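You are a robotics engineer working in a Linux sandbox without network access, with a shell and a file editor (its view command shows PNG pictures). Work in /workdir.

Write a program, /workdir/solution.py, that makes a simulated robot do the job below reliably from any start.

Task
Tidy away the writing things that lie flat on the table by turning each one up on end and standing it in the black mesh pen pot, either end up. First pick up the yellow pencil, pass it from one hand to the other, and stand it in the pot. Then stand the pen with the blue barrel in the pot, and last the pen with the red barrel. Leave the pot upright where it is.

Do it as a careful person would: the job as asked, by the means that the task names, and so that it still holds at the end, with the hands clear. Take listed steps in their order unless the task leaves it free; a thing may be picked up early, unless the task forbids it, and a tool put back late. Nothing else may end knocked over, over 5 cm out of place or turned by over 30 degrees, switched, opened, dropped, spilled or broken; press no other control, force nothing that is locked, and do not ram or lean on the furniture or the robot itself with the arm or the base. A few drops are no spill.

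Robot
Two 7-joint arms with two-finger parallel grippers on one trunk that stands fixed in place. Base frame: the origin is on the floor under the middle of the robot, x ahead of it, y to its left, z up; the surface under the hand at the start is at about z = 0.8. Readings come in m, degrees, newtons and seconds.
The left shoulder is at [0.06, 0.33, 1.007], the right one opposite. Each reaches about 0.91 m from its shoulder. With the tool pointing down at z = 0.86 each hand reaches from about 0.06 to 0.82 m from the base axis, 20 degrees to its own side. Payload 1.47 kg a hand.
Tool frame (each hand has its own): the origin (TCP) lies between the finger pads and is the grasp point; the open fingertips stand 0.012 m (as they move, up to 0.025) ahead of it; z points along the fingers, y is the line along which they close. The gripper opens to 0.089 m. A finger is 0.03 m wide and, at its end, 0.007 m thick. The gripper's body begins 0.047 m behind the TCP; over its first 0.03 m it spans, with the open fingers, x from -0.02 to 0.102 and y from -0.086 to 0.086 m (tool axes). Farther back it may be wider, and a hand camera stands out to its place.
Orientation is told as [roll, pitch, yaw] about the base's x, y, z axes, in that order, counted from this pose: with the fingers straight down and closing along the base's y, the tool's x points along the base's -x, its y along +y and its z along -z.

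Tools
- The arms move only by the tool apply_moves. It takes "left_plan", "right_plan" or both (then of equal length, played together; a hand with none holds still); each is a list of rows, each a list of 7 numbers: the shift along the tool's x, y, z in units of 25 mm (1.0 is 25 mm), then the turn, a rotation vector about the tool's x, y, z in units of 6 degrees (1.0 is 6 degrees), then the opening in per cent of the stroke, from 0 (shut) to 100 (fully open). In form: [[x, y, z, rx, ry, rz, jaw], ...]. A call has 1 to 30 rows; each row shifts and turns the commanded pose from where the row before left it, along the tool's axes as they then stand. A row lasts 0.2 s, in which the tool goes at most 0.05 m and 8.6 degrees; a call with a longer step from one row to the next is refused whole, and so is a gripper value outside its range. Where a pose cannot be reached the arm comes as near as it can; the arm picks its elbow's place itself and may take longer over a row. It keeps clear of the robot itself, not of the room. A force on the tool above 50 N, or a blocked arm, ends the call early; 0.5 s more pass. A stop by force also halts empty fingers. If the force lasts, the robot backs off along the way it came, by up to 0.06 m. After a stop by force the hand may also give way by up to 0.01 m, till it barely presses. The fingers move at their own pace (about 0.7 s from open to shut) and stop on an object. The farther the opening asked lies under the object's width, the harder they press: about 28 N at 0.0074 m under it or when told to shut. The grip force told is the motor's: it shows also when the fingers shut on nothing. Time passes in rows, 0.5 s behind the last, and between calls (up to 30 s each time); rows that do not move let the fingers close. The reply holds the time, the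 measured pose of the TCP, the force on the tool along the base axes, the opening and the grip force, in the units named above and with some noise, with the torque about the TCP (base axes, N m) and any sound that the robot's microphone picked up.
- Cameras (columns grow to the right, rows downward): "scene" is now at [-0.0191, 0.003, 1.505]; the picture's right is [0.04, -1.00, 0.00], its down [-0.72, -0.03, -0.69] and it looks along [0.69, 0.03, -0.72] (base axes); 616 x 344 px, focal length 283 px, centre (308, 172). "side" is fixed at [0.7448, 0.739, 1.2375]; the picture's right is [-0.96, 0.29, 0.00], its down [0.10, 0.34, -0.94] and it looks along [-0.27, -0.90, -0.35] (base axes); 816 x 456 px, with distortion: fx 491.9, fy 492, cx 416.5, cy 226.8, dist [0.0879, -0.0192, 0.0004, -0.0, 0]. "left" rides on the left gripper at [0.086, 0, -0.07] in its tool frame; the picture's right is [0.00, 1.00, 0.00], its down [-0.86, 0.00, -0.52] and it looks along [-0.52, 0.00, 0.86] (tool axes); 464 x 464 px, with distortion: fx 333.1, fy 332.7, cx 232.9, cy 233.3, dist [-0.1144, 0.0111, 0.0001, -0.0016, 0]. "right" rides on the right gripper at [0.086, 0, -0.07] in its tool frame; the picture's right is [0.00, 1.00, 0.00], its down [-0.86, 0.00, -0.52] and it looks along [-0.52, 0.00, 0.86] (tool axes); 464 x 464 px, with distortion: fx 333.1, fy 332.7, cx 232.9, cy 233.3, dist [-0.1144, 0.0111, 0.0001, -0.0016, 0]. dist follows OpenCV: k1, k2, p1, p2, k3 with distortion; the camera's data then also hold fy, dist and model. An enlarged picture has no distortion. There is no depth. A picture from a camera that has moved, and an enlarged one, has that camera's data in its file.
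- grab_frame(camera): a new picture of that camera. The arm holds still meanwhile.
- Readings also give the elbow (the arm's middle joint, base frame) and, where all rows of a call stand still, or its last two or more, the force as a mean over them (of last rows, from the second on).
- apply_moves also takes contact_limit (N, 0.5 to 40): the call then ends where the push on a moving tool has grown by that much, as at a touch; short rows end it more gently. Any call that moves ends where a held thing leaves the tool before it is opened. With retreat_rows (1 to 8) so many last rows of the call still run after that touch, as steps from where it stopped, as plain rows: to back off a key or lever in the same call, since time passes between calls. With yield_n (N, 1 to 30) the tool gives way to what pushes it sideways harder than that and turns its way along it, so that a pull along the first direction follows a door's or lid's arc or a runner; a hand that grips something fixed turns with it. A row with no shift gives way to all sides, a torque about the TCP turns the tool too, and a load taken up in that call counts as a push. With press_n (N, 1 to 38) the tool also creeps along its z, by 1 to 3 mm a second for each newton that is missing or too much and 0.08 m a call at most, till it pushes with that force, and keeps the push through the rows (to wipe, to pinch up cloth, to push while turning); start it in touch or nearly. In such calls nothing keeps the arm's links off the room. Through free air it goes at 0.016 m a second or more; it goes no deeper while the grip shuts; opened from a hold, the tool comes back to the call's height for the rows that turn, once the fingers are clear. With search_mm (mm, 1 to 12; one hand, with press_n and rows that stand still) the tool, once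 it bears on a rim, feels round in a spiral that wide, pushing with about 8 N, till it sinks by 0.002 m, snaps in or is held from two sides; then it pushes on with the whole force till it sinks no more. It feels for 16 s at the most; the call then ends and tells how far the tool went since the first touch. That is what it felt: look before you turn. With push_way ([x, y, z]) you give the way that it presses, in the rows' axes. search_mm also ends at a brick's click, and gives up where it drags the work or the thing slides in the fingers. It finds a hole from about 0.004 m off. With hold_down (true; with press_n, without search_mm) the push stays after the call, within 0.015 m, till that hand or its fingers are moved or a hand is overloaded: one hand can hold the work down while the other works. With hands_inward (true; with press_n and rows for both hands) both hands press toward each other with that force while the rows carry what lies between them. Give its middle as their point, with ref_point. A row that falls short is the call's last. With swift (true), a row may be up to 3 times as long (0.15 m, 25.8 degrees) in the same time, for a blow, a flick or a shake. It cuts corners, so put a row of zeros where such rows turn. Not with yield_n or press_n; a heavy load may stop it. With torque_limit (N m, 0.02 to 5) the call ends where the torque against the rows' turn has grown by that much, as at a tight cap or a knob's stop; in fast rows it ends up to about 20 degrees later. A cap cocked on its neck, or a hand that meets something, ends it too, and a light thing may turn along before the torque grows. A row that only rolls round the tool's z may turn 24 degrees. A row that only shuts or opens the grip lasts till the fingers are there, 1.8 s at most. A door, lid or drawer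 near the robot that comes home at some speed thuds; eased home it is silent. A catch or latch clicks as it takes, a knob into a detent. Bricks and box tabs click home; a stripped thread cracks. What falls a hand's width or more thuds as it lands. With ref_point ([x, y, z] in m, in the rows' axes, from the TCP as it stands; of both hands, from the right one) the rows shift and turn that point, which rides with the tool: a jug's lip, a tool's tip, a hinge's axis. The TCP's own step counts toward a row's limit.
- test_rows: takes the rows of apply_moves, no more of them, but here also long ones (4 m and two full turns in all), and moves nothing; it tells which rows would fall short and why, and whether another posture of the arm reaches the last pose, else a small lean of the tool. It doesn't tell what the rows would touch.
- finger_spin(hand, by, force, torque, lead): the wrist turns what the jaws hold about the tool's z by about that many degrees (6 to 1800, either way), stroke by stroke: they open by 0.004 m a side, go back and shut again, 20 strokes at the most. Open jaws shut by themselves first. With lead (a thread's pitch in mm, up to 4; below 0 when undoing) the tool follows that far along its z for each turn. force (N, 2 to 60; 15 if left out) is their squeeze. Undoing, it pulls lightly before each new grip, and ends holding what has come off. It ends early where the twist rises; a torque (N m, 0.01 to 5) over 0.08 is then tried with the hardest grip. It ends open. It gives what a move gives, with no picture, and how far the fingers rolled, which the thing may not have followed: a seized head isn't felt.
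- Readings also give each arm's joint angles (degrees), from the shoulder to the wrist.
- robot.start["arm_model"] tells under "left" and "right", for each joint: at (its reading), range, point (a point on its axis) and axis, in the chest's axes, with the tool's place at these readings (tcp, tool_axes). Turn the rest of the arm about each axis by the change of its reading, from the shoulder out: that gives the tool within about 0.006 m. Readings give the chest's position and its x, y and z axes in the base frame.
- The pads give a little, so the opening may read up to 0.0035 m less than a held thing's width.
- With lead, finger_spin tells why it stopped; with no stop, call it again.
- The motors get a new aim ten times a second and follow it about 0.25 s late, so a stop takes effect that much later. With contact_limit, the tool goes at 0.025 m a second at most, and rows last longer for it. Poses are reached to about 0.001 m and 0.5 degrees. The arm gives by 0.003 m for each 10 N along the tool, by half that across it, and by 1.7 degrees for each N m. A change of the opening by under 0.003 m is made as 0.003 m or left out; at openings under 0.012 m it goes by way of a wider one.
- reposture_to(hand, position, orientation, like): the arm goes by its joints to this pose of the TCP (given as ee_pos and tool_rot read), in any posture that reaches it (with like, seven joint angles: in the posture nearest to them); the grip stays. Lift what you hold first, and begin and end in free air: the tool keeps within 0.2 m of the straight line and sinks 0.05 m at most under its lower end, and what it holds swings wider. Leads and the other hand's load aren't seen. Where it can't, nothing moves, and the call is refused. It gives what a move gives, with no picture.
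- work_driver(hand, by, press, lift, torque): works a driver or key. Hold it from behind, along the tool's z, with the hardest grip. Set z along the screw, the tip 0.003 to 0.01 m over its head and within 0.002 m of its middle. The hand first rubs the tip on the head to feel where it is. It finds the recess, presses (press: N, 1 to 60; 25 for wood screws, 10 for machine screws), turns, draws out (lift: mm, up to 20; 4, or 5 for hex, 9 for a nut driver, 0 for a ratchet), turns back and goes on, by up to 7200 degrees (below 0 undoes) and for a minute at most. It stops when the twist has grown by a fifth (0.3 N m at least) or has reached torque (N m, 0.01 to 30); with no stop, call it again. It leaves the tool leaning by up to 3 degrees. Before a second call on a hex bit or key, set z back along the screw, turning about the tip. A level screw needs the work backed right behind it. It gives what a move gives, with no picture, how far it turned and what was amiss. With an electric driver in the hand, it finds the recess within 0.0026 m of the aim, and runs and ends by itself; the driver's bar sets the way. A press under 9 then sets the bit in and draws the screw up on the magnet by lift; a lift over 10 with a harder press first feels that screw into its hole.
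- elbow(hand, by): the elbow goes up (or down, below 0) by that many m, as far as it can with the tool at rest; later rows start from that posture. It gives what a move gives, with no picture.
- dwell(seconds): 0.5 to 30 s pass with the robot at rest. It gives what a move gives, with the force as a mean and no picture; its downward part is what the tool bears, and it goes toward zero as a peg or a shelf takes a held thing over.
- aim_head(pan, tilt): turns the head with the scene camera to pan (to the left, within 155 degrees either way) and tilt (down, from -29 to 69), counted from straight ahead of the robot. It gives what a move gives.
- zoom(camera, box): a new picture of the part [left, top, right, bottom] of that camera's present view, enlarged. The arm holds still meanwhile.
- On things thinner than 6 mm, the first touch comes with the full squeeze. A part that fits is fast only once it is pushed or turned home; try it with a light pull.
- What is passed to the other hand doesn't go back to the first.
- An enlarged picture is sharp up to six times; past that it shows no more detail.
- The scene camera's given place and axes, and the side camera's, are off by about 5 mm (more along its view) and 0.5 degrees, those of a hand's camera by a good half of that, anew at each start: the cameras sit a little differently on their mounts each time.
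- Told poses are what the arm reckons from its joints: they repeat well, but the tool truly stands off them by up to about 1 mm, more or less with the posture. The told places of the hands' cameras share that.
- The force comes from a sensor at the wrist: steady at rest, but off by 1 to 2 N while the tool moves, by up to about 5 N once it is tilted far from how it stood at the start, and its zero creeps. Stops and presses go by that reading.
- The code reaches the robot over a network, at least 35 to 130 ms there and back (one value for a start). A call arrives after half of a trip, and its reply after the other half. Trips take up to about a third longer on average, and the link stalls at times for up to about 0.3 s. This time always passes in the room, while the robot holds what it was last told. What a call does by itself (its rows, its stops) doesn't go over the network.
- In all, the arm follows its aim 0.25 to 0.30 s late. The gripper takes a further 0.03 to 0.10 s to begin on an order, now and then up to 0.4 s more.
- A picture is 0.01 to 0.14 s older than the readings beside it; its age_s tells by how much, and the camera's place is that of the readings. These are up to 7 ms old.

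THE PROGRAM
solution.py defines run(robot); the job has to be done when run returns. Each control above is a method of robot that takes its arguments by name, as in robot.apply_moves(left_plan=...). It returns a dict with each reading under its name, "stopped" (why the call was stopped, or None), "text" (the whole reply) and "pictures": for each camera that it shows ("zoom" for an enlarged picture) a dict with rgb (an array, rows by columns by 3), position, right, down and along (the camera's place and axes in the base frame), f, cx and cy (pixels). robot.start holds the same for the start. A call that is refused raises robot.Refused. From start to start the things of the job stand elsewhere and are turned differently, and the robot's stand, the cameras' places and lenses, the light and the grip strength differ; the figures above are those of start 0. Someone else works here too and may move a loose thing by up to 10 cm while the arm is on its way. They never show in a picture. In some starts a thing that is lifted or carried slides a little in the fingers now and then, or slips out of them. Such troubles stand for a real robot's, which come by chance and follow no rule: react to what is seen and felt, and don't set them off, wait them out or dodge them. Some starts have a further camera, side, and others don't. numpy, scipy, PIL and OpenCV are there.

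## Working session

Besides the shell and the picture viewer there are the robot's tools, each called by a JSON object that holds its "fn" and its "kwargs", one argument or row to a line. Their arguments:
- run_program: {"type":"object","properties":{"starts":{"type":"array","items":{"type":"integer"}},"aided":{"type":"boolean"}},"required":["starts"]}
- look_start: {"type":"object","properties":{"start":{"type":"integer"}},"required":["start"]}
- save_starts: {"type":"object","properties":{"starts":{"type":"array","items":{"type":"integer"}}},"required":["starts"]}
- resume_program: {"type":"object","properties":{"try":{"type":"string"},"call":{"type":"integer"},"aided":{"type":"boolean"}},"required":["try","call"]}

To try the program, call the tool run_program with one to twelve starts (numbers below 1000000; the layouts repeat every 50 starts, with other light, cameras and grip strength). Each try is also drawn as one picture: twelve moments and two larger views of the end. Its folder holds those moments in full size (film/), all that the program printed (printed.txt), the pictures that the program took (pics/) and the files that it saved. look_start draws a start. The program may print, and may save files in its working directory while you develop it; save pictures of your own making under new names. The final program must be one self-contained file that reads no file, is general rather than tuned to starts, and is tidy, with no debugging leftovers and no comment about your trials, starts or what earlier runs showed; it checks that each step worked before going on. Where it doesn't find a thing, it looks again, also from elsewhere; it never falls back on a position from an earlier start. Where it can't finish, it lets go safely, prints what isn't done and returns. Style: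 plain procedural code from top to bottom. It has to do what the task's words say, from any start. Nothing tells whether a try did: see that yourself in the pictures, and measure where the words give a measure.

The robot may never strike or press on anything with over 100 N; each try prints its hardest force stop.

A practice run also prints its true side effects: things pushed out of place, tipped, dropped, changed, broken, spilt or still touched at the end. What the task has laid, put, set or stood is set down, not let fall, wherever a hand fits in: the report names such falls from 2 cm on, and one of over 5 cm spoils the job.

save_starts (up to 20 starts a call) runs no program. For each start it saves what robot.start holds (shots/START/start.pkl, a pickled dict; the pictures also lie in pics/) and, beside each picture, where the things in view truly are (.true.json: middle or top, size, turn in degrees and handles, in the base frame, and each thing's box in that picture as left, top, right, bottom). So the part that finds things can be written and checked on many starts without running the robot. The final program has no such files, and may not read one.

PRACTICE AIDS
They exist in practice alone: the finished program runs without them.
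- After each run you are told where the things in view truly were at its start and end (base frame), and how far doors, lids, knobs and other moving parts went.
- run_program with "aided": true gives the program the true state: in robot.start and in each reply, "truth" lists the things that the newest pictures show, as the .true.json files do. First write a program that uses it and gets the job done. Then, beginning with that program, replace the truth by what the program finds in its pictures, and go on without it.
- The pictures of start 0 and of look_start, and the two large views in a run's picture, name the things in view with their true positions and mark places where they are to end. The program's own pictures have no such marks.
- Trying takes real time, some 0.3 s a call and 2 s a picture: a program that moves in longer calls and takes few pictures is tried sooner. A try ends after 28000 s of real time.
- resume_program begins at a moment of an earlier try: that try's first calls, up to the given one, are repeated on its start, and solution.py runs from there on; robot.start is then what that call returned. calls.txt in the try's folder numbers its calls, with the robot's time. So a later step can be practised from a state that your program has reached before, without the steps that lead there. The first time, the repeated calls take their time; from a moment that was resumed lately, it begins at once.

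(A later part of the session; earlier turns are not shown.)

```bash
cd /workdir && ls && wc -l src/*.py dev/*.py && cat src/00_head.py src/10_see.py
```

```text
__pycache__
dev
pics
runs
shots
solution.py
src
start0
   96 src/00_head.py
  208 src/10_see.py
  300 src/20_plan.py
  412 src/30_act.py
   23 dev/grip.py
   15 dev/mont.py
   11 dev/summ.py
   16 dev/t_fing.py
   35 dev/t_plan.py
   41 dev/t_see.py
   14 dev/views.py
   59 dev/wrap.py
 1230 total
"""Stand the pencil (passed from hand to hand), the blue pen and the red pen in the mesh pot.

A writing thing is called a stick here; its pose is its middle and the way to its point.
It is gripped near one end by a tilted hand, with its long part in view of the hand's camera.
Half a turn of the wrist then hangs it upright, so that it can be lowered into the pot.
Lengths are in m; angles are in degrees unless they come from np.radians.
"""
import itertools

import cv2
import numpy as np
from scipy.spatial.transform import Rotation

TABLE_Z = 0.8
UP = np.array([0.0, 0.0, 1.0])
TOOL_DOWN = np.diag([-1.0, 1.0, -1.0])
SIDE = {"left": 1.0, "right": -1.0}
OTHER = {"left": "right", "right": "left"}

STROKE = 0.089
FINGER_END = 0.025
FINGER_HALF = 0.015
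FINGER_THICK = 0.007
CAMERA_PLACE = np.array([0.086, 0.0, -0.07])
CAMERA_CLEAR_VIEW = np.array([-0.4, 0.0, 0.92])     # from a hand's camera, past the fingertips

POT_RADIUS = 0.039
POT_HEIGHT = 0.098
POT_FLOOR = 0.004

ELBOW_STRAIGHT = 35                     # the elbow joint's angle when the arm is all but stretched
BOX_MARGIN = 0.015                      # kept round tall things, whose place is known only roughly
TILTS = {25: 0.5, 35: 0.0, 45: 0.3}     # tilts of the hand against a stick, and their costs
TAKE_DEPTH = 0.012                      # how deep the taking hand's pads reach round the pencil
TAKE_OPENING = 0.032
LET_GO = 0.022                          # the opening that frees a stick in the pot
SET_GAP = 0.003                         # between a stick's foot and the pot's floor as it is let go
HOVER = POT_HEIGHT + 0.015              # the way down from over the rim
DETOUR_COST = 6.0                       # of moving a stick into the open before gripping it

# The desk's cluttered ends, as boxes (lowest and highest corner) that the arms stay out of.
DESK_ENDS = [np.array([[0.2, 0.66, TABLE_Z], [1.2, 1.2, TABLE_Z + 0.24]]),
             np.array([[0.2, -1.2, TABLE_Z], [1.2, -0.6, TABLE_Z + 0.1]])]

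# Stretches along each stick, counted from its middle toward its point: its ends, the coloured
# barrel and the black rubber. "holds" are the places, near either end, where it is gripped.
PEN = {"radius": 0.005, "ends": (-0.072, 0.065), "barrel": (-0.063, 0.014),
       "rubber": (0.016, 0.050), "holds": (-0.045, 0.038)}
STICKS = {
    "pencil": {"radius": 0.004, "ends": (-0.086, 0.086), "barrel": (-0.062, 0.070),
               "rubber": None, "holds": (-0.052, 0.055)},
    "blue pen": PEN,
    "red pen": PEN,
}


# ---------------------------------------------------------------- geometry

def unit(v):
    return v / np.maximum(np.linalg.norm(v, axis=-1, keepdims=True), 1e-9)


def level(angle):
    """Horizontal unit vectors at these angles (radians) from straight ahead."""
    return np.stack([np.cos(angle), np.sin(angle), np.zeros_like(angle)], axis=-1)


def turn(axis, degrees):
    """Rotation matrices about the x, y or z axis."""
    vectors = np.radians(degrees)[..., None] * np.eye(3)["xyz".index(axis)]
    return Rotation.from_rotvec(vectors).as_matrix()


def turned(matrices, vectors):
    return np.einsum("...ij,...j->...i", matrices, vectors)


def every(*choices):
    """All combinations of the choices, one to a row."""
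    return np.stack(np.meshgrid(*choices, indexing="ij"), axis=-1).reshape(-1, len(choices))


def climb(score, guesses, step, keep=3):
    """Refine the best few guesses on ever finer grids; return the winner and its score."""
    scores = np.concatenate([score(guesses[i:i + 2000]) for i in range(0, len(guesses), 2000)])
    around = every(*[(0, -1, 1, -0.5, 0.5)] * len(step)) * step
    results = []
    for best in guesses[np.argsort(-scores)[:keep]]:
        for scale in (1, 1, 0.5, 0.5, 0.25, 0.12):
            near = best + around * scale
            values = score(near)
            best = near[values.argmax()]
        results.append((best, values.max()))
    return max(results, key=lambda result: result[1])


# ---------------------------------------------------------------- pictures

def project(view, points):
    """Pixel columns and rows of points in the base frame."""
    seen = (points - view["position"]) @ np.array([view["right"], view["down"], view["along"]]).T
    depth = np.maximum(seen[..., 2], 1e-3)
    return (view["cx"] + view["f"] * seen[..., 0] / depth,
            view["cy"] + view["f"] * seen[..., 1] / depth)


def on_level(view, columns, rows, height):
    """Where the rays through these pixels come down to a height."""
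    rays = (np.outer(columns - view["cx"], view["right"]) + np.outer(rows - view["cy"], view["down"])
            + view["f"] * view["along"])
    return view["position"] + rays * ((height - view["position"][2]) / np.minimum(rays[:, 2:], -1))


def sample(view, layer, points):
    """A layer's values at the points; NaN outside the picture."""
    columns, rows = (a.reshape(len(points), -1).astype(np.float32) for a in project(view, points))
    values = cv2.remap(view[layer], columns, rows, cv2.INTER_LINEAR, borderValue=np.nan)
    return values.reshape(points.shape[:-1])


def with_layers(picture):
    """The picture with layers that tell how much each pixel has of each thing's colour."""
    red, green, blue = cv2.split(cv2.GaussianBlur(picture["rgb"].astype(np.float32), (0, 0), 0.7))
    total = red + green + blue + 30
    most, least = np.max([red, green, blue], axis=0) + 12, np.min([red, green, blue], axis=0) + 12
    redness = (red - (green + blue) / 2) / total
    desk = redness[(redness > 0.1) & (np.abs(green - blue) < 0.06 * total)]
    desk_redness = np.median(desk) if len(desk) > 0.1 * redness.size else 0.22
    return {**picture,
            "pencil": np.clip(((np.minimum(red, green) - blue) / total - 0.04) / 0.18, 0, 1),
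            "blue pen": np.clip(((blue - np.maximum(red, 1.3 * green)) / total + 0.02) / 0.18, 0, 1),
            "red pen": np.clip((redness - np.float32(desk_redness)) / 0.18, -0.2, 1.5),
            "teal": (np.minimum(green, blue) - red) / total,
            "black": 1.5 * least / most - np.log(most),
            "redness": redness}


def camera_shift(view, tcp, axes):
    """How far a hand's camera sits from its told place, from the outline of the open fingers."""
    outline, outward = [], []
    for side, t in itertools.product((-1, 1), np.linspace(0, 1, 12)):
        outline += [(0.0150, side * 0.0507, 0.006 - 0.010 * t), (0.0135, side * (0.0465 + 0.003 * t), 0.0112),
                    (0.010 - 0.020 * t, side * 0.0444, 0.0108), (-0.0142, side * 0.0444, 0.006 - 0.020 * t)]
        outward += [(0, side, 0), (0.7, 0, 0.7), (0, -side, 0), (0, -side, 0)]
    outline, outward = tcp + np.array(outline) @ axes.T, np.array(outward) @ axes.T

    def score(shifts):
        points = outline - shifts[:, None]
        steps = [sample(view, "black", points - gap * outward) - sample(view, "black", points + gap * outward)
                 for gap in (0.0004, 0.001, 0.0025)]
        return np.nan_to_num(np.tanh(steps)).mean(axis=(0, 2))

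    span = np.arange(-0.012, 0.0121, 0.002)
    best, value = climb(score, every(span, span, span), [0.0015] * 3, keep=5)
    note("camera", best, value)
    return best @ axes, value


def ridge(view, layer, points, across, radius):
    """By how much a layer is higher on a rod than on both sides of it."""
    on = np.mean([sample(view, layer, points + k * radius * across) for k in (-0.6, 0, 0.6)], axis=0)
    beside = [sample(view, layer, points + k * (radius + 0.003) * across) for k in (-1, 1)]
    return on - np.maximum(*beside)


def stick_likeness(view, name, middles, ways):
    """How well the picture shows this stick at each pose: about 0 for not at all, 1 for clearly."""
    stick = STICKS[name]
    across = unit(np.cross(ways, middles - view["position"]))[:, None]
    surface = middles[:, None] + 0.8 * stick["radius"] * np.cross(ways[:, None], across)

    def shown(layer, places):
        points = surface + np.array(places)[:, None] * ways[:, None]
        return np.clip(np.nan_to_num(ridge(view, layer, points, across, stick["radius"] + 0.0007)), 0, 1).mean(axis=1)

    def stretch(layer, start, end):
        gaps = np.array([0.001, 0.0025, 0.005])
        within = shown(layer, [*(start + gaps), *(end - gaps)])
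        beyond = shown(layer, [*(start - gaps), *(end + gaps)])
        return 0.75 * shown(layer, np.linspace(start + 0.002, end - 0.002, 12)) + 0.25 * (within - beyond)

    barrel = stretch(name, *stick["barrel"])
    if stick["rubber"] is None:
        ferrule, cone = sample(view, "redness", surface + [[-0.069], [0.075]] * ways[:, None]).T
        return barrel * (1 + np.clip(np.nan_to_num(cone - ferrule), -0.1, 0.1))
    return barrel * (0.4 + 0.8 * stretch("black", *stick["rubber"]))


def find_lying(view, name):
    """The pose of a stick that lies on the table, or None."""
    height = TABLE_Z + STICKS[name]["radius"]
    start, end = STICKS[name]["barrel"]
    grid = every(np.arange(0.2, 1.0, 0.002), np.arange(-0.65, 0.7, 0.002), [height]).reshape(400, -1, 3)
    colour = np.nan_to_num(sample(view, name, grid))
    thin = cv2.morphologyEx(colour, cv2.MORPH_TOPHAT, np.ones((11, 11), np.uint8))
    count, labels, stats, _ = cv2.connectedComponentsWithStats(np.uint8(cv2.blur(thin, (3, 3)) > 0.3))
    guesses = []
    for label in 1 + np.argsort(-stats[1:, cv2.CC_STAT_AREA])[:25]:
        spots = grid[labels == label][:, :2]
        if len(spots) < 15:
            break
        way = np.linalg.eigh(np.cov(spots.T))[1][:, 1]
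        for sign, place in itertools.product((1, -1), np.linspace(start, end, 21)):
            guesses.append([*(spots.mean(axis=0) - sign * place * way), np.arctan2(sign * way[1], sign * way[0])])
    if not guesses:
        return None

    def poses(rows):
        return np.insert(rows[..., :2], 2, height, axis=-1), level(rows[..., 2])

    best, score = climb(lambda rows: stick_likeness(view, name, *poses(rows)),
                        np.array(guesses), [0.003, 0.003, 0.04])
    note("lying", name, best, score)
    return poses(best) if score > 0.25 else None


def find_held(view, held, tcp, tool):
    """A held stick's pose in the tool frame, which may have slid or swung between the pads; or None."""
    name, middle, way = held
    pivot = middle + ((np.array([-0.01, 0, 0.02]) - middle) @ way) * way
    pivot[1] = 0

    def poses(rows):
        swing, slide, skew, aside = rows.T
        ways = unit(turn("y", swing) @ (way * [1, 0, 1]) + skew[..., None] * [0, 1, 0])
        return pivot + ((middle - pivot) @ way + slide)[..., None] * ways + aside[..., None] * [0, 1, 0], ways

    def score(rows):
        middles, ways = poses(rows)
        return (stick_likeness(view, name, tcp + middles @ tool.T, ways @ tool.T)
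                - 0.002 * np.abs(rows[:, 0]) - np.abs(rows[:, 1]))

    best, value = climb(score, every(np.arange(-30, 31, 3), np.arange(-0.04, 0.04, 0.002), (-0.03, 0, 0.03), [0]),
                        [2, 0.002, 0.015, 0.0006])
    note("held", name, best, value)
    return (name, *poses(best)) if value > 0.25 else None


def find_standing(views, name, pot):
    """The pose of a stick that has its foot on the pot's floor and its top out of the rim, or None."""
    back, point = STICKS[name]["ends"]
    span = np.arange(-0.032, 0.033, 0.008)
    spots = every(span, span)
    spots = spots[np.linalg.norm(spots, axis=1) < 0.035]
    tops = np.vstack([spots, 0.033 * level(np.radians(np.arange(0, 360, 8)))[:, :2]])
    guesses = np.array([[*foot, *top] for foot in spots for top in tops])
    found = []
    for sign, low in ((1, -back), (-1, point)):

        def poses(rows):
            feet = pot + np.insert(rows[..., :2], 2, POT_FLOOR, axis=-1)
            rising = unit(pot + np.insert(rows[..., 2:], 2, POT_HEIGHT, axis=-1) - feet)
            return feet + low * rising, sign * rising

        def score(rows):
            outside = np.maximum(np.linalg.norm(rows.reshape(-1, 2, 2), axis=2) - 0.036, 0).sum(axis=1)
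            return np.mean([stick_likeness(view, name, *poses(rows)) for view in views], axis=0) - 50 * outside

        best, value = climb(score, guesses, [0.004] * 4)
        found.append((value, poses(best)))
        note("standing", name, best, value)
    value, pose = max(found, key=lambda result: result[0])
    return pose if value > 0.08 else None


def pot_likeness(view, feet):
    """How well the picture shows the pot's dark rim and floor, for each place of the pot."""
    spokes = level(np.linspace(0, 2 * np.pi, 32, endpoint=False))
    rim = feet[:, None] + POT_RADIUS * spokes + (POT_HEIGHT - 0.002) * UP
    across = unit(np.cross(np.cross(UP, spokes), rim - view["position"]))
    rim_seen = np.clip(ridge(view, "black", rim, across, 0.002), -0.1, 0.6)
    floor_seen = np.clip(sample(view, "black", feet[:, None] + (POT_RADIUS - 0.005) * spokes + POT_FLOOR * UP)
                         - sample(view, "black", feet[:, None] + (POT_RADIUS + 0.008) * spokes + POT_FLOOR * UP),
                         -0.3, 0.5)
    return np.nan_to_num(1.5 * rim_seen).mean(axis=1) + np.nan_to_num(0.7 * floor_seen).mean(axis=1)


def find_pot(view, near=None, within=0.0):
    """The middle of the pot's foot, or None. It is sought near a place, or all over the table."""
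    if near is None:
        guesses = every(np.arange(0.3, 0.95, 0.006), np.arange(-0.45, 0.45, 0.006))
    else:
        span = np.arange(-within, within, 0.002)
        guesses = near[:2] + every(span, span)
    best, score = climb(lambda rows: pot_likeness(view, np.insert(rows, 2, TABLE_Z, axis=1)),
                        guesses, [0.003, 0.003], keep=10)
    note("pot", best, score)
    return np.append(best, TABLE_Z) if score > (0.5 if near is None else 0.25) else None


def find_lid(view):
    """The box (lowest and highest corner) round the teal case with its upright lid, or None."""
    count, labels, stats, _ = cv2.connectedComponentsWithStats(
        cv2.morphologyEx(np.uint8(view["teal"] > 0.12), cv2.MORPH_OPEN, np.ones((5, 5), np.uint8)))
    if count < 2 or stats[1:, cv2.CC_STAT_AREA].max() < 500:
        return None
    rows, columns = np.nonzero(labels == 1 + stats[1:, cv2.CC_STAT_AREA].argmax())
    spots = on_level(view, columns, rows, TABLE_Z + 0.015)
    front = np.percentile(spots[:, 0], 2)
    rays = spots - view["position"]
    face = view["position"] + rays * (front - view["position"][0]) / rays[:, :1]
    return np.array([[front, face[:, 1].min(), TABLE_Z], [front + 0.3, face[:, 1].max(), face[:, 2].max()]])
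```

```bash
cd /workdir && cat src/20_plan.py
```

```text
# ---------------------------------------------------------------- the arms and the room round them

def pose_of(job, hand):
    """The TCP and the tool's axes (as columns), from the latest readings."""
    rotation = Rotation.from_euler("xyz", job["now"][hand + "_tool_rot"], degrees=True)
    return np.array(job["now"][hand + "_ee_pos"]), rotation.as_matrix() @ TOOL_DOWN


def turn_needed(job, hand, tools):
    """The angle between the hand as it stands and each of these tool axes."""
    return np.degrees(Rotation.from_matrix(pose_of(job, hand)[1].T @ tools).magnitude())


def arm_frames(job, hand, joints):
    """For rows of joint angles: each joint's point and axis, the TCP and the tool's axes."""
    model = job["arms"][hand]
    rotation = np.tile(np.array(job["now"]["chest axes"]).T, (len(joints), 1, 1))
    origin = np.array(job["now"]["chest position"])
    points, axes = [], []
    for angles, at, point, axis in zip(joints.T, model["at"], model["point"], model["axis"]):
        points.append(origin + rotation @ point)
        axes.append(rotation @ axis)
        rotation = rotation @ Rotation.from_rotvec(np.outer(angles - at, axis), degrees=True).as_matrix()
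        origin = points[-1] - rotation @ point
    return (np.stack(points, axis=1), np.stack(axes, axis=1),
            origin + rotation @ model["tcp"], rotation @ np.array(model["tool_axes"]).T)


def postures(job, hand, tcps, tools):
    """Elbow-up joint angles for rows of tool poses, and how awkward each is (inf: out of reach)."""
    model = job["arms"][hand]
    low, high = np.array(model["range"]).T
    low[3] = ELBOW_STRAIGHT
    reach = tcps - 0.25 * tools[:, :, 2] - model["point"][0]
    rest = np.tile([0.0, 10.0, -15.0, 90.0, 0.0, 70.0, 0.0], (len(tcps), 1))
    rest[:, 0] = 15 - SIDE[hand] * np.degrees(np.arctan2(reach[:, 1], reach[:, 0]))
    joints = rest.copy()
    for step in range(30):
        points, axes, tcp, tool = arm_frames(job, hand, joints)
        miss = np.hstack([tcps - tcp, 0.2 * (tools[:, :, 2] - tool[:, :, 2])])
        slopes = np.concatenate([np.cross(axes, tcp[:, None] - points),
                                 0.2 * np.cross(axes, tool[:, None, :, 2])], axis=2)
        jacobian = slopes.transpose(0, 2, 1)
        relax = np.radians(rest - joints) * (0.2 if step < 20 else 0.0)
        pull = np.linalg.solve(jacobian @ slopes + 1e-4 * np.eye(6), (miss - turned(jacobian, relax))[..., None])
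        change = np.degrees(relax + turned(slopes, pull[..., 0]))
        change /= np.maximum(1, np.abs(change).max(axis=1, keepdims=True) / 20)
        joints = np.clip(joints + change, low, high)
    spin = np.arctan2(np.sum(np.cross(tool[:, :, 0], tools[:, :, 0]) * axes[:, 6], axis=1),
                      np.sum(tool[:, :, 0] * tools[:, :, 0], axis=1))
    joints[:, 6] = (joints[:, 6] + np.degrees(spin) + 180) % 360 - 180
    excess = [(ELBOW_STRAIGHT + 15 - joints[:, 3]) / 15, (joints[:, 3] - 150) / 10,
              (np.abs(joints[:, 4]) - 70) / 25, (30 - joints[:, 5]) / 12, (np.abs(joints[:, 6]) - 140) / 12]
    strain = np.sum(np.maximum(excess, 0) ** 2, axis=0)
    return joints, np.where(np.linalg.norm(miss, axis=1) < 0.001, strain, np.inf)


def stick_points(name, middle, way):
    """Points along a stick, from its back end to its point."""
    return middle[..., None, :] + np.linspace(*STICKS[name]["ends"], 15)[:, None] * way[..., None, :]


def hand_balls(opening, held=None):
    """Balls (x, y, z, radius; tool frame) that fill out a hand up to the wrist, and what it holds."""
    balls = [(0.092, 0, -0.082, 0.021), (0.055, 0, -0.107, 0.012), (-0.042, 0, -0.101, 0.027),
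             (0, 0, -0.165, 0.043), (0, 0, -0.205, 0.046), (0, 0, -0.245, 0.052)]
    for side in (-1, 1):
        pad = side * opening / 2
        balls += [(x, pad + side * 0.0035, z, 0.005) for x in (-0.011, 0, 0.011) for z in (0.021, 0.009, -0.006)]
        balls += [(0, pad + side * 0.007, 0.008, 0.007), (0, pad + side * 0.012, -0.021, 0.015),
                  (0, pad + side * 0.027, -0.035, 0.014), (0, pad + side * 0.042, -0.045, 0.012),
                  (0, side * 0.027, -0.068, 0.028), (0, 0, -0.068, 0.027),
                  (0, side * 0.020, -0.100, 0.034), (0, side * 0.010, -0.130, 0.039)]
    if held is not None:
        balls += [(*point, STICKS[held[0]]["radius"]) for point in stick_points(*held)]
    return np.array(balls)


def free_distance(job, points, but=None):
    """Distance from the points to the pot's wall, the lid and every stick that is not in a hand."""
    offset = points - job["pot"]
    distances = [np.hypot(np.linalg.norm(offset[..., :2], axis=-1) - POT_RADIUS,
                          np.maximum(offset[..., 2] - POT_HEIGHT, 0)) - 0.002]
    for low, high in job["boxes"]:
        outside = np.maximum(low - points, points - high)
        distances.append(np.linalg.norm(np.maximum(outside, 0), axis=-1)
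                         + np.minimum(outside.max(axis=-1), 0) - BOX_MARGIN)
    for name, (middle, way) in {**job["lying"], **job["standing"]}.items():
        if name != but:
            nearest = middle + np.clip((points - middle) @ way, *STICKS[name]["ends"])[..., None] * way
            distances.append(np.linalg.norm(points - nearest, axis=-1) - STICKS[name]["radius"])
    return np.min(distances, axis=0)


def assess(job, hand, tcps, tools, opening, held=None, but=None, in_transit=False):
    """For rows of tool poses: the arm's strain, and the room left round the arm and what it holds.

    In transit, the fingers keep off the table too, and everything keeps off the other hand."""
    joints, strain = postures(job, hand, tcps, tools)
    balls = hand_balls(opening, held)
    points = arm_frames(job, hand, joints)[0]
    forearm = points[:, None, 5] + np.linspace(0, 0.6, 4)[:, None] * (points[:, None, 3] - points[:, None, 5])
    centres = np.concatenate([tcps[:, None] + turned(tools[:, None], balls[:, :3]), forearm], axis=1)
    radii = np.append(balls[:, 3], [0.06] * 4)
    over_table = np.where((radii > 0.02) | in_transit, centres[..., 2] - TABLE_Z, np.inf)
    distances = np.minimum(free_distance(job, centres, but), over_table)
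    if in_transit:
        other = OTHER[hand]
        tcp, tool = pose_of(job, other)
        balls = hand_balls(job["now"][other + "_gripper_width"], job["held"].get(other))
        gaps = np.linalg.norm(centres[:, :, None] - tcp - balls[:, :3] @ tool.T, axis=-1) - balls[:, 3]
        distances = np.minimum(distances, gaps.min(axis=-1))
    return strain, (distances - radii).min(axis=1)


def path_cost(job, hand, tcps, tools, offsets, opening, held=None, but=None):
    """The cost of each pose together with its way in, which leads through the offsets."""
    stations = np.concatenate([tcps + offset for offset in offsets])
    strain, room = assess(job, hand, stations, np.tile(tools, (len(offsets), 1, 1)), opening, held, but)
    return strain.reshape(len(offsets), -1).max(axis=0) + tightness(room.reshape(len(offsets), -1).min(axis=0))


def tightness(room):
    return np.where(room > 0.001, 8 * np.exp(-np.maximum(room, 0) / 0.008), np.inf)


# ---------------------------------------------------------------- choosing poses

def stick_frames(ahead, away):
    """Tool axes of an untilted hand: x along the stick's long part, z away from the hand."""
    ahead, away = np.broadcast_arrays(ahead, away)
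    return np.stack([ahead, np.cross(away, ahead), away], axis=-1)


def grip_points(tilts, depths):
    """Where a stick's axis crosses the pads (tool frame), so deep behind their foremost corner."""
    angles = np.radians(tilts)
    return np.stack([depths * np.sin(angles) - FINGER_HALF * np.clip(tilts / 15, -1, 1),
                     0 * angles, FINGER_END - depths * np.cos(angles)], axis=-1)


def in_tool(name, middle, way, tcp, tool):
    return name, (middle - tcp) @ tool, way @ tool


def long_part(held):
    """Of a held stick: the hand's tilt against it, and its far end in the tool frame."""
    name, middle, way = held
    back, point = (middle + end * way for end in STICKS[name]["ends"])
    foot, ahead = (point, way) if way @ [1, 0, 1] > 0 else (back, -way)
    return np.degrees(np.arctan2(ahead[2], ahead[0])), foot


def changing(job, hand, tools):
    """A small cost for turning the hand, so that a second look does not upset a good choice."""
    return np.minimum(turn_needed(job, hand, tools) / 30, 1.0)


def plan_stand(job, hand, held):
    """The best pose to stand a held stick in the pot, leaning a little away from the hand."""
    tilt, foot = long_part(held)
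    heading, lean, ahead, aside = every(SIDE[hand] * np.arange(-45, 106, 15), (0, 7, 14),
                                        (-0.017, -0.006, 0.002), (-0.016, 0, 0.016)).T
    forward, slant = level(np.radians(heading)), np.radians(lean)[:, None]
    tools = stick_frames(-np.cos(slant) * UP - np.sin(slant) * forward,
                         np.cos(slant) * forward - np.sin(slant) * UP) @ turn("y", tilt)
    spots = ahead[:, None] * forward + aside[:, None] * np.cross(UP, forward) + (POT_FLOOR + SET_GAP) * UP
    tcps = job["pot"] + spots - tools @ foot
    heights = [height * UP for height in np.linspace(0, HOVER, 5)]
    cost = path_cost(job, hand, tcps, tools, heights, LET_GO, held) + (14 - lean) / 12
    cost += 15 * np.abs(aside) + 200 * (0.002 - ahead) * (not job["standing"]) + changing(job, hand, tools)
    best = cost.argmin()
    return {"cost": cost[best], "spot": spots[best], "forward": forward[best],
            "frame": tools[best] @ turn("y", -tilt)}


def plan_grasp(job, hand, name, middle, way, tilt_costs, anyhow=False):
    """The best grip on a lying stick. With anyhow, it need only serve to shift it along the table."""
    stick = STICKS[name]
    rolls = (-8, -4, 0, 4, 8) if anyhow else (-4, 0, 4)
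    inward = np.arange(-0.01, 0.1, 0.015) if anyhow else (0,)
    sign, tilt, roll, inward = every((1, -1), list(tilt_costs), rolls, inward).T
    places = np.where(sign > 0, *stick["holds"]) + sign * inward
    tools = stick_frames(sign[:, None] * way, -UP) @ turn("x", roll) @ turn("y", tilt)
    plans = []
    for play, price in ((0.018, 0.0), (0.010, 0.5)):
        opening = 2 * stick["radius"] + 0.002 + play
        depths = stick["radius"] - (opening / 2 + FINGER_THICK) * np.abs(np.sin(np.radians(roll)))
        tcps = middle + places[:, None] * way - turned(tools, grip_points(tilt, depths))
        cost = path_cost(job, hand, tcps, tools, [height * UP for height in (0, 0.03, 0.06)], opening, but=name)
        cost += np.array([tilt_costs[t] for t in tilt]) + price + 0.3 * (sign < 0) + changing(job, hand, tools)
        cost += 6 * (1 - depths / stick["radius"])
        best = cost.argmin()
        plans.append({"cost": cost[best], "hand": hand, "tcp": tcps[best], "tool": tools[best],
                      "opening": opening, "kind": "shift" if anyhow else "grip",
                      "held": in_tool(name, middle, way, tcps[best], tools[best]),
                      "dbg": (sign[best], tilt[best], roll[best], inward[best], play)})
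    return min(plans, key=lambda plan: plan["cost"])


def plan_rake(job, hand, name, middle, way):
    """The best way to draw a stick sideways into the open with the shut fingers, as with a blade."""
    radius = STICKS[name]["radius"]
    side, flip, roll, place, length = every((1, -1), (0, 180), (20, 30, 37, 45), (-0.045, 0, 0.045), (0.05, 0.08)).T
    frames = stick_frames(side[:, None] * way, -UP)
    pulls = frames[:, :, 1]
    tools = frames @ turn("x", roll)
    touches = middle + place[:, None] * way
    edges = touches - radius * UP - (radius / np.tan(np.radians(45 - roll / 2)) + 0.005)[:, None] * pulls
    tcps = edges - tools @ [0, FINGER_THICK, FINGER_END]
    tools = tools @ turn("z", flip)
    strokes = length[:, None] * pulls
    cost = path_cost(job, hand, tcps, tools, [0.06 * UP, 0.03 * UP, 0, strokes / 2, strokes + 0.015 * pulls], 0, but=name)
    cost += 20 * np.abs(place) + changing(job, hand, tools)
    cost += crowding(job, hand, name, touches + strokes) - crowding(job, hand, name, touches)
    best = cost.argmin()
    return {"cost": cost[best], "hand": hand, "tcp": tcps[best], "tool": tools[best], "opening": 0.0,
            "kind": "rake", "stroke": strokes[best], "dbg": (side[best], flip[best], roll[best], place[best], length[best])}


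def crowding(job, hand, name, spots):
    """How bad these spots are for gripping a stick: hemmed in, or too far from or near to the arm."""
    reach = np.linalg.norm((spots - job["arms"][hand]["point"][0])[..., :2], axis=-1)
    return 40 * (np.maximum(0.1 - free_distance(job, spots, name), 0)
                 + np.maximum(reach - 0.62, 0) + np.maximum(0.45 - spots[..., 0], 0))


def plan_lay(job, hand):
    """The pose that lays the held stick down in the open, where it is easy to grip anew."""
    held = name, middle, way = job["held"][hand]
    tcp, tool = pose_of(job, hand)
    x, y, heading = every(np.arange(0.48, 0.7, 0.05), SIDE[hand] * np.arange(0, 0.26, 0.05), np.arange(0, 360, 30)).T
    middles = np.column_stack([x, y, 0 * x + TABLE_Z + STICKS[name]["radius"]])
    frames = stick_frames(level(np.radians(heading)), -UP)
    tools = frames @ turn("y", long_part(held)[0])
    tcps = middles - tools @ middle
    later = []
    for flip in (0, 180):
        grips = frames @ turn("z", flip)
        later.append(path_cost(job, hand, middles - 0.05 * grips[:, :, 0] + 0.025 * UP, grips @ turn("y", 35), [0], 0.03))
    cost = path_cost(job, hand, tcps, tools, [0, 0.05 * UP], 0.03, held) + np.min(later, axis=0)
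    cost += 5 * np.linalg.norm(tcps - tcp, axis=1) + turn_needed(job, hand, tools) / 90
    cost += crowding(job, hand, name, stick_points(name, middles, frames[:, :, 0])).max(axis=1)
    best = cost.argmin()
    return tcps[best], tools[best]


def plan_view(job, hand, target):
    """A pose from which the hand's camera looks down at a point from close by."""
    heading, tilt, distance = every(np.arange(0, 360, 20), (-25, -12, 0, 15, 30), (0.28, 0.35, 0.45)).T
    tools = stick_frames(level(np.radians(heading)), -UP) @ turn("y", tilt)
    tcps = target - turned(tools, CAMERA_PLACE + distance[:, None] * CAMERA_CLEAR_VIEW)
    strain, room = assess(job, hand, tcps, tools, STROKE)
    best = np.argmin(strain + tightness(room - 0.02) + 10 * distance + turn_needed(job, hand, tools) / 120)
    return tcps[best], tools[best]


def standing_costs(job, hand, name):
    """For each tilt of the grip, what it would cost this hand to stand the stick in the pot."""
    costs = {}
    for tilt, price in TILTS.items():
        way = turn("y", -tilt)[:, 0]
        middle = grip_points(tilt, STICKS[name]["radius"]) - STICKS[name]["holds"][0] * way
        costs[tilt] = price + plan_stand(job, hand, (name, middle, way))["cost"]
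    least = min(costs.values())
    return {tilt: cost - least for tilt, cost in costs.items()} if np.isfinite(least) else TILTS


def taking_pose(name, middle, way, giver_tcp, giver_tool, tilts):
    """The pose that takes a stick by the end which the other hand leaves free, pads parallel to its pads."""
    toward = np.sign(np.sum((giver_tcp - middle) * way, axis=-1))
    ahead = toward[..., None] * way
    tools = stick_frames(ahead, np.cross(giver_tool[..., 1], ahead)) @ turn("y", tilts)
    places = np.where(toward > 0, *STICKS[name]["holds"])
    return middle + places[..., None] * way - turned(tools, grip_points(tilts, TAKE_DEPTH)), tools


def plan_pass(job, giver, tilt_costs):
    """Where the giving hand offers its stick, and at which tilt the other hand takes it."""
    held = name, middle, way = job["held"][giver]
    x, y, z, heading, tilt = every((0.48, 0.56), (-0.15, 0, 0.15), TABLE_Z + np.array([0.08, 0.16]),
                                   -SIDE[giver] * np.array([70, 90, 110]), list(tilt_costs)).T
    middles = np.column_stack([x, y, z])
    tools = stick_frames(level(np.radians(heading)), -UP) @ turn("y", long_part(held)[0])
    tcps = middles - tools @ middle
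    taker_tcps, taker_tools = taking_pose(name, middles, tools @ way, tcps, tools, tilt)
    balls = hand_balls(TAKE_OPENING)
    between = ((tcps[:, None] + turned(tools[:, None], balls[:, :3]))[:, None]
               - (taker_tcps[:, None] + turned(taker_tools[:, None], balls[:, :3]))[:, :, None])
    room = (np.linalg.norm(between, axis=-1) - balls[:, 3] - balls[:, 3, None]).min(axis=(1, 2))
    cost = (path_cost(job, giver, tcps, tools, [0, -0.06 * tools[:, :, 2]], TAKE_OPENING, held)
            + path_cost(job, OTHER[giver], taker_tcps, taker_tools, [0, -0.06 * taker_tools[:, :, 2]], TAKE_OPENING)
            + tightness(room) + np.array([tilt_costs[t] for t in tilt]) + 5 * (z - TABLE_Z) + np.abs(y)
            + np.exp(-free_distance(job, stick_points(name, middles, tools @ way) * [1, 1, 0]
                                    + TABLE_Z * UP).min(axis=1) / 0.04))
    best = cost.argmin()
    return {"cost": cost[best], "tcp": tcps[best], "tool": tools[best], "tilt": tilt[best],
            "dbg": (x[best], y[best], z[best], heading[best], tilt[best], room[best])}
```

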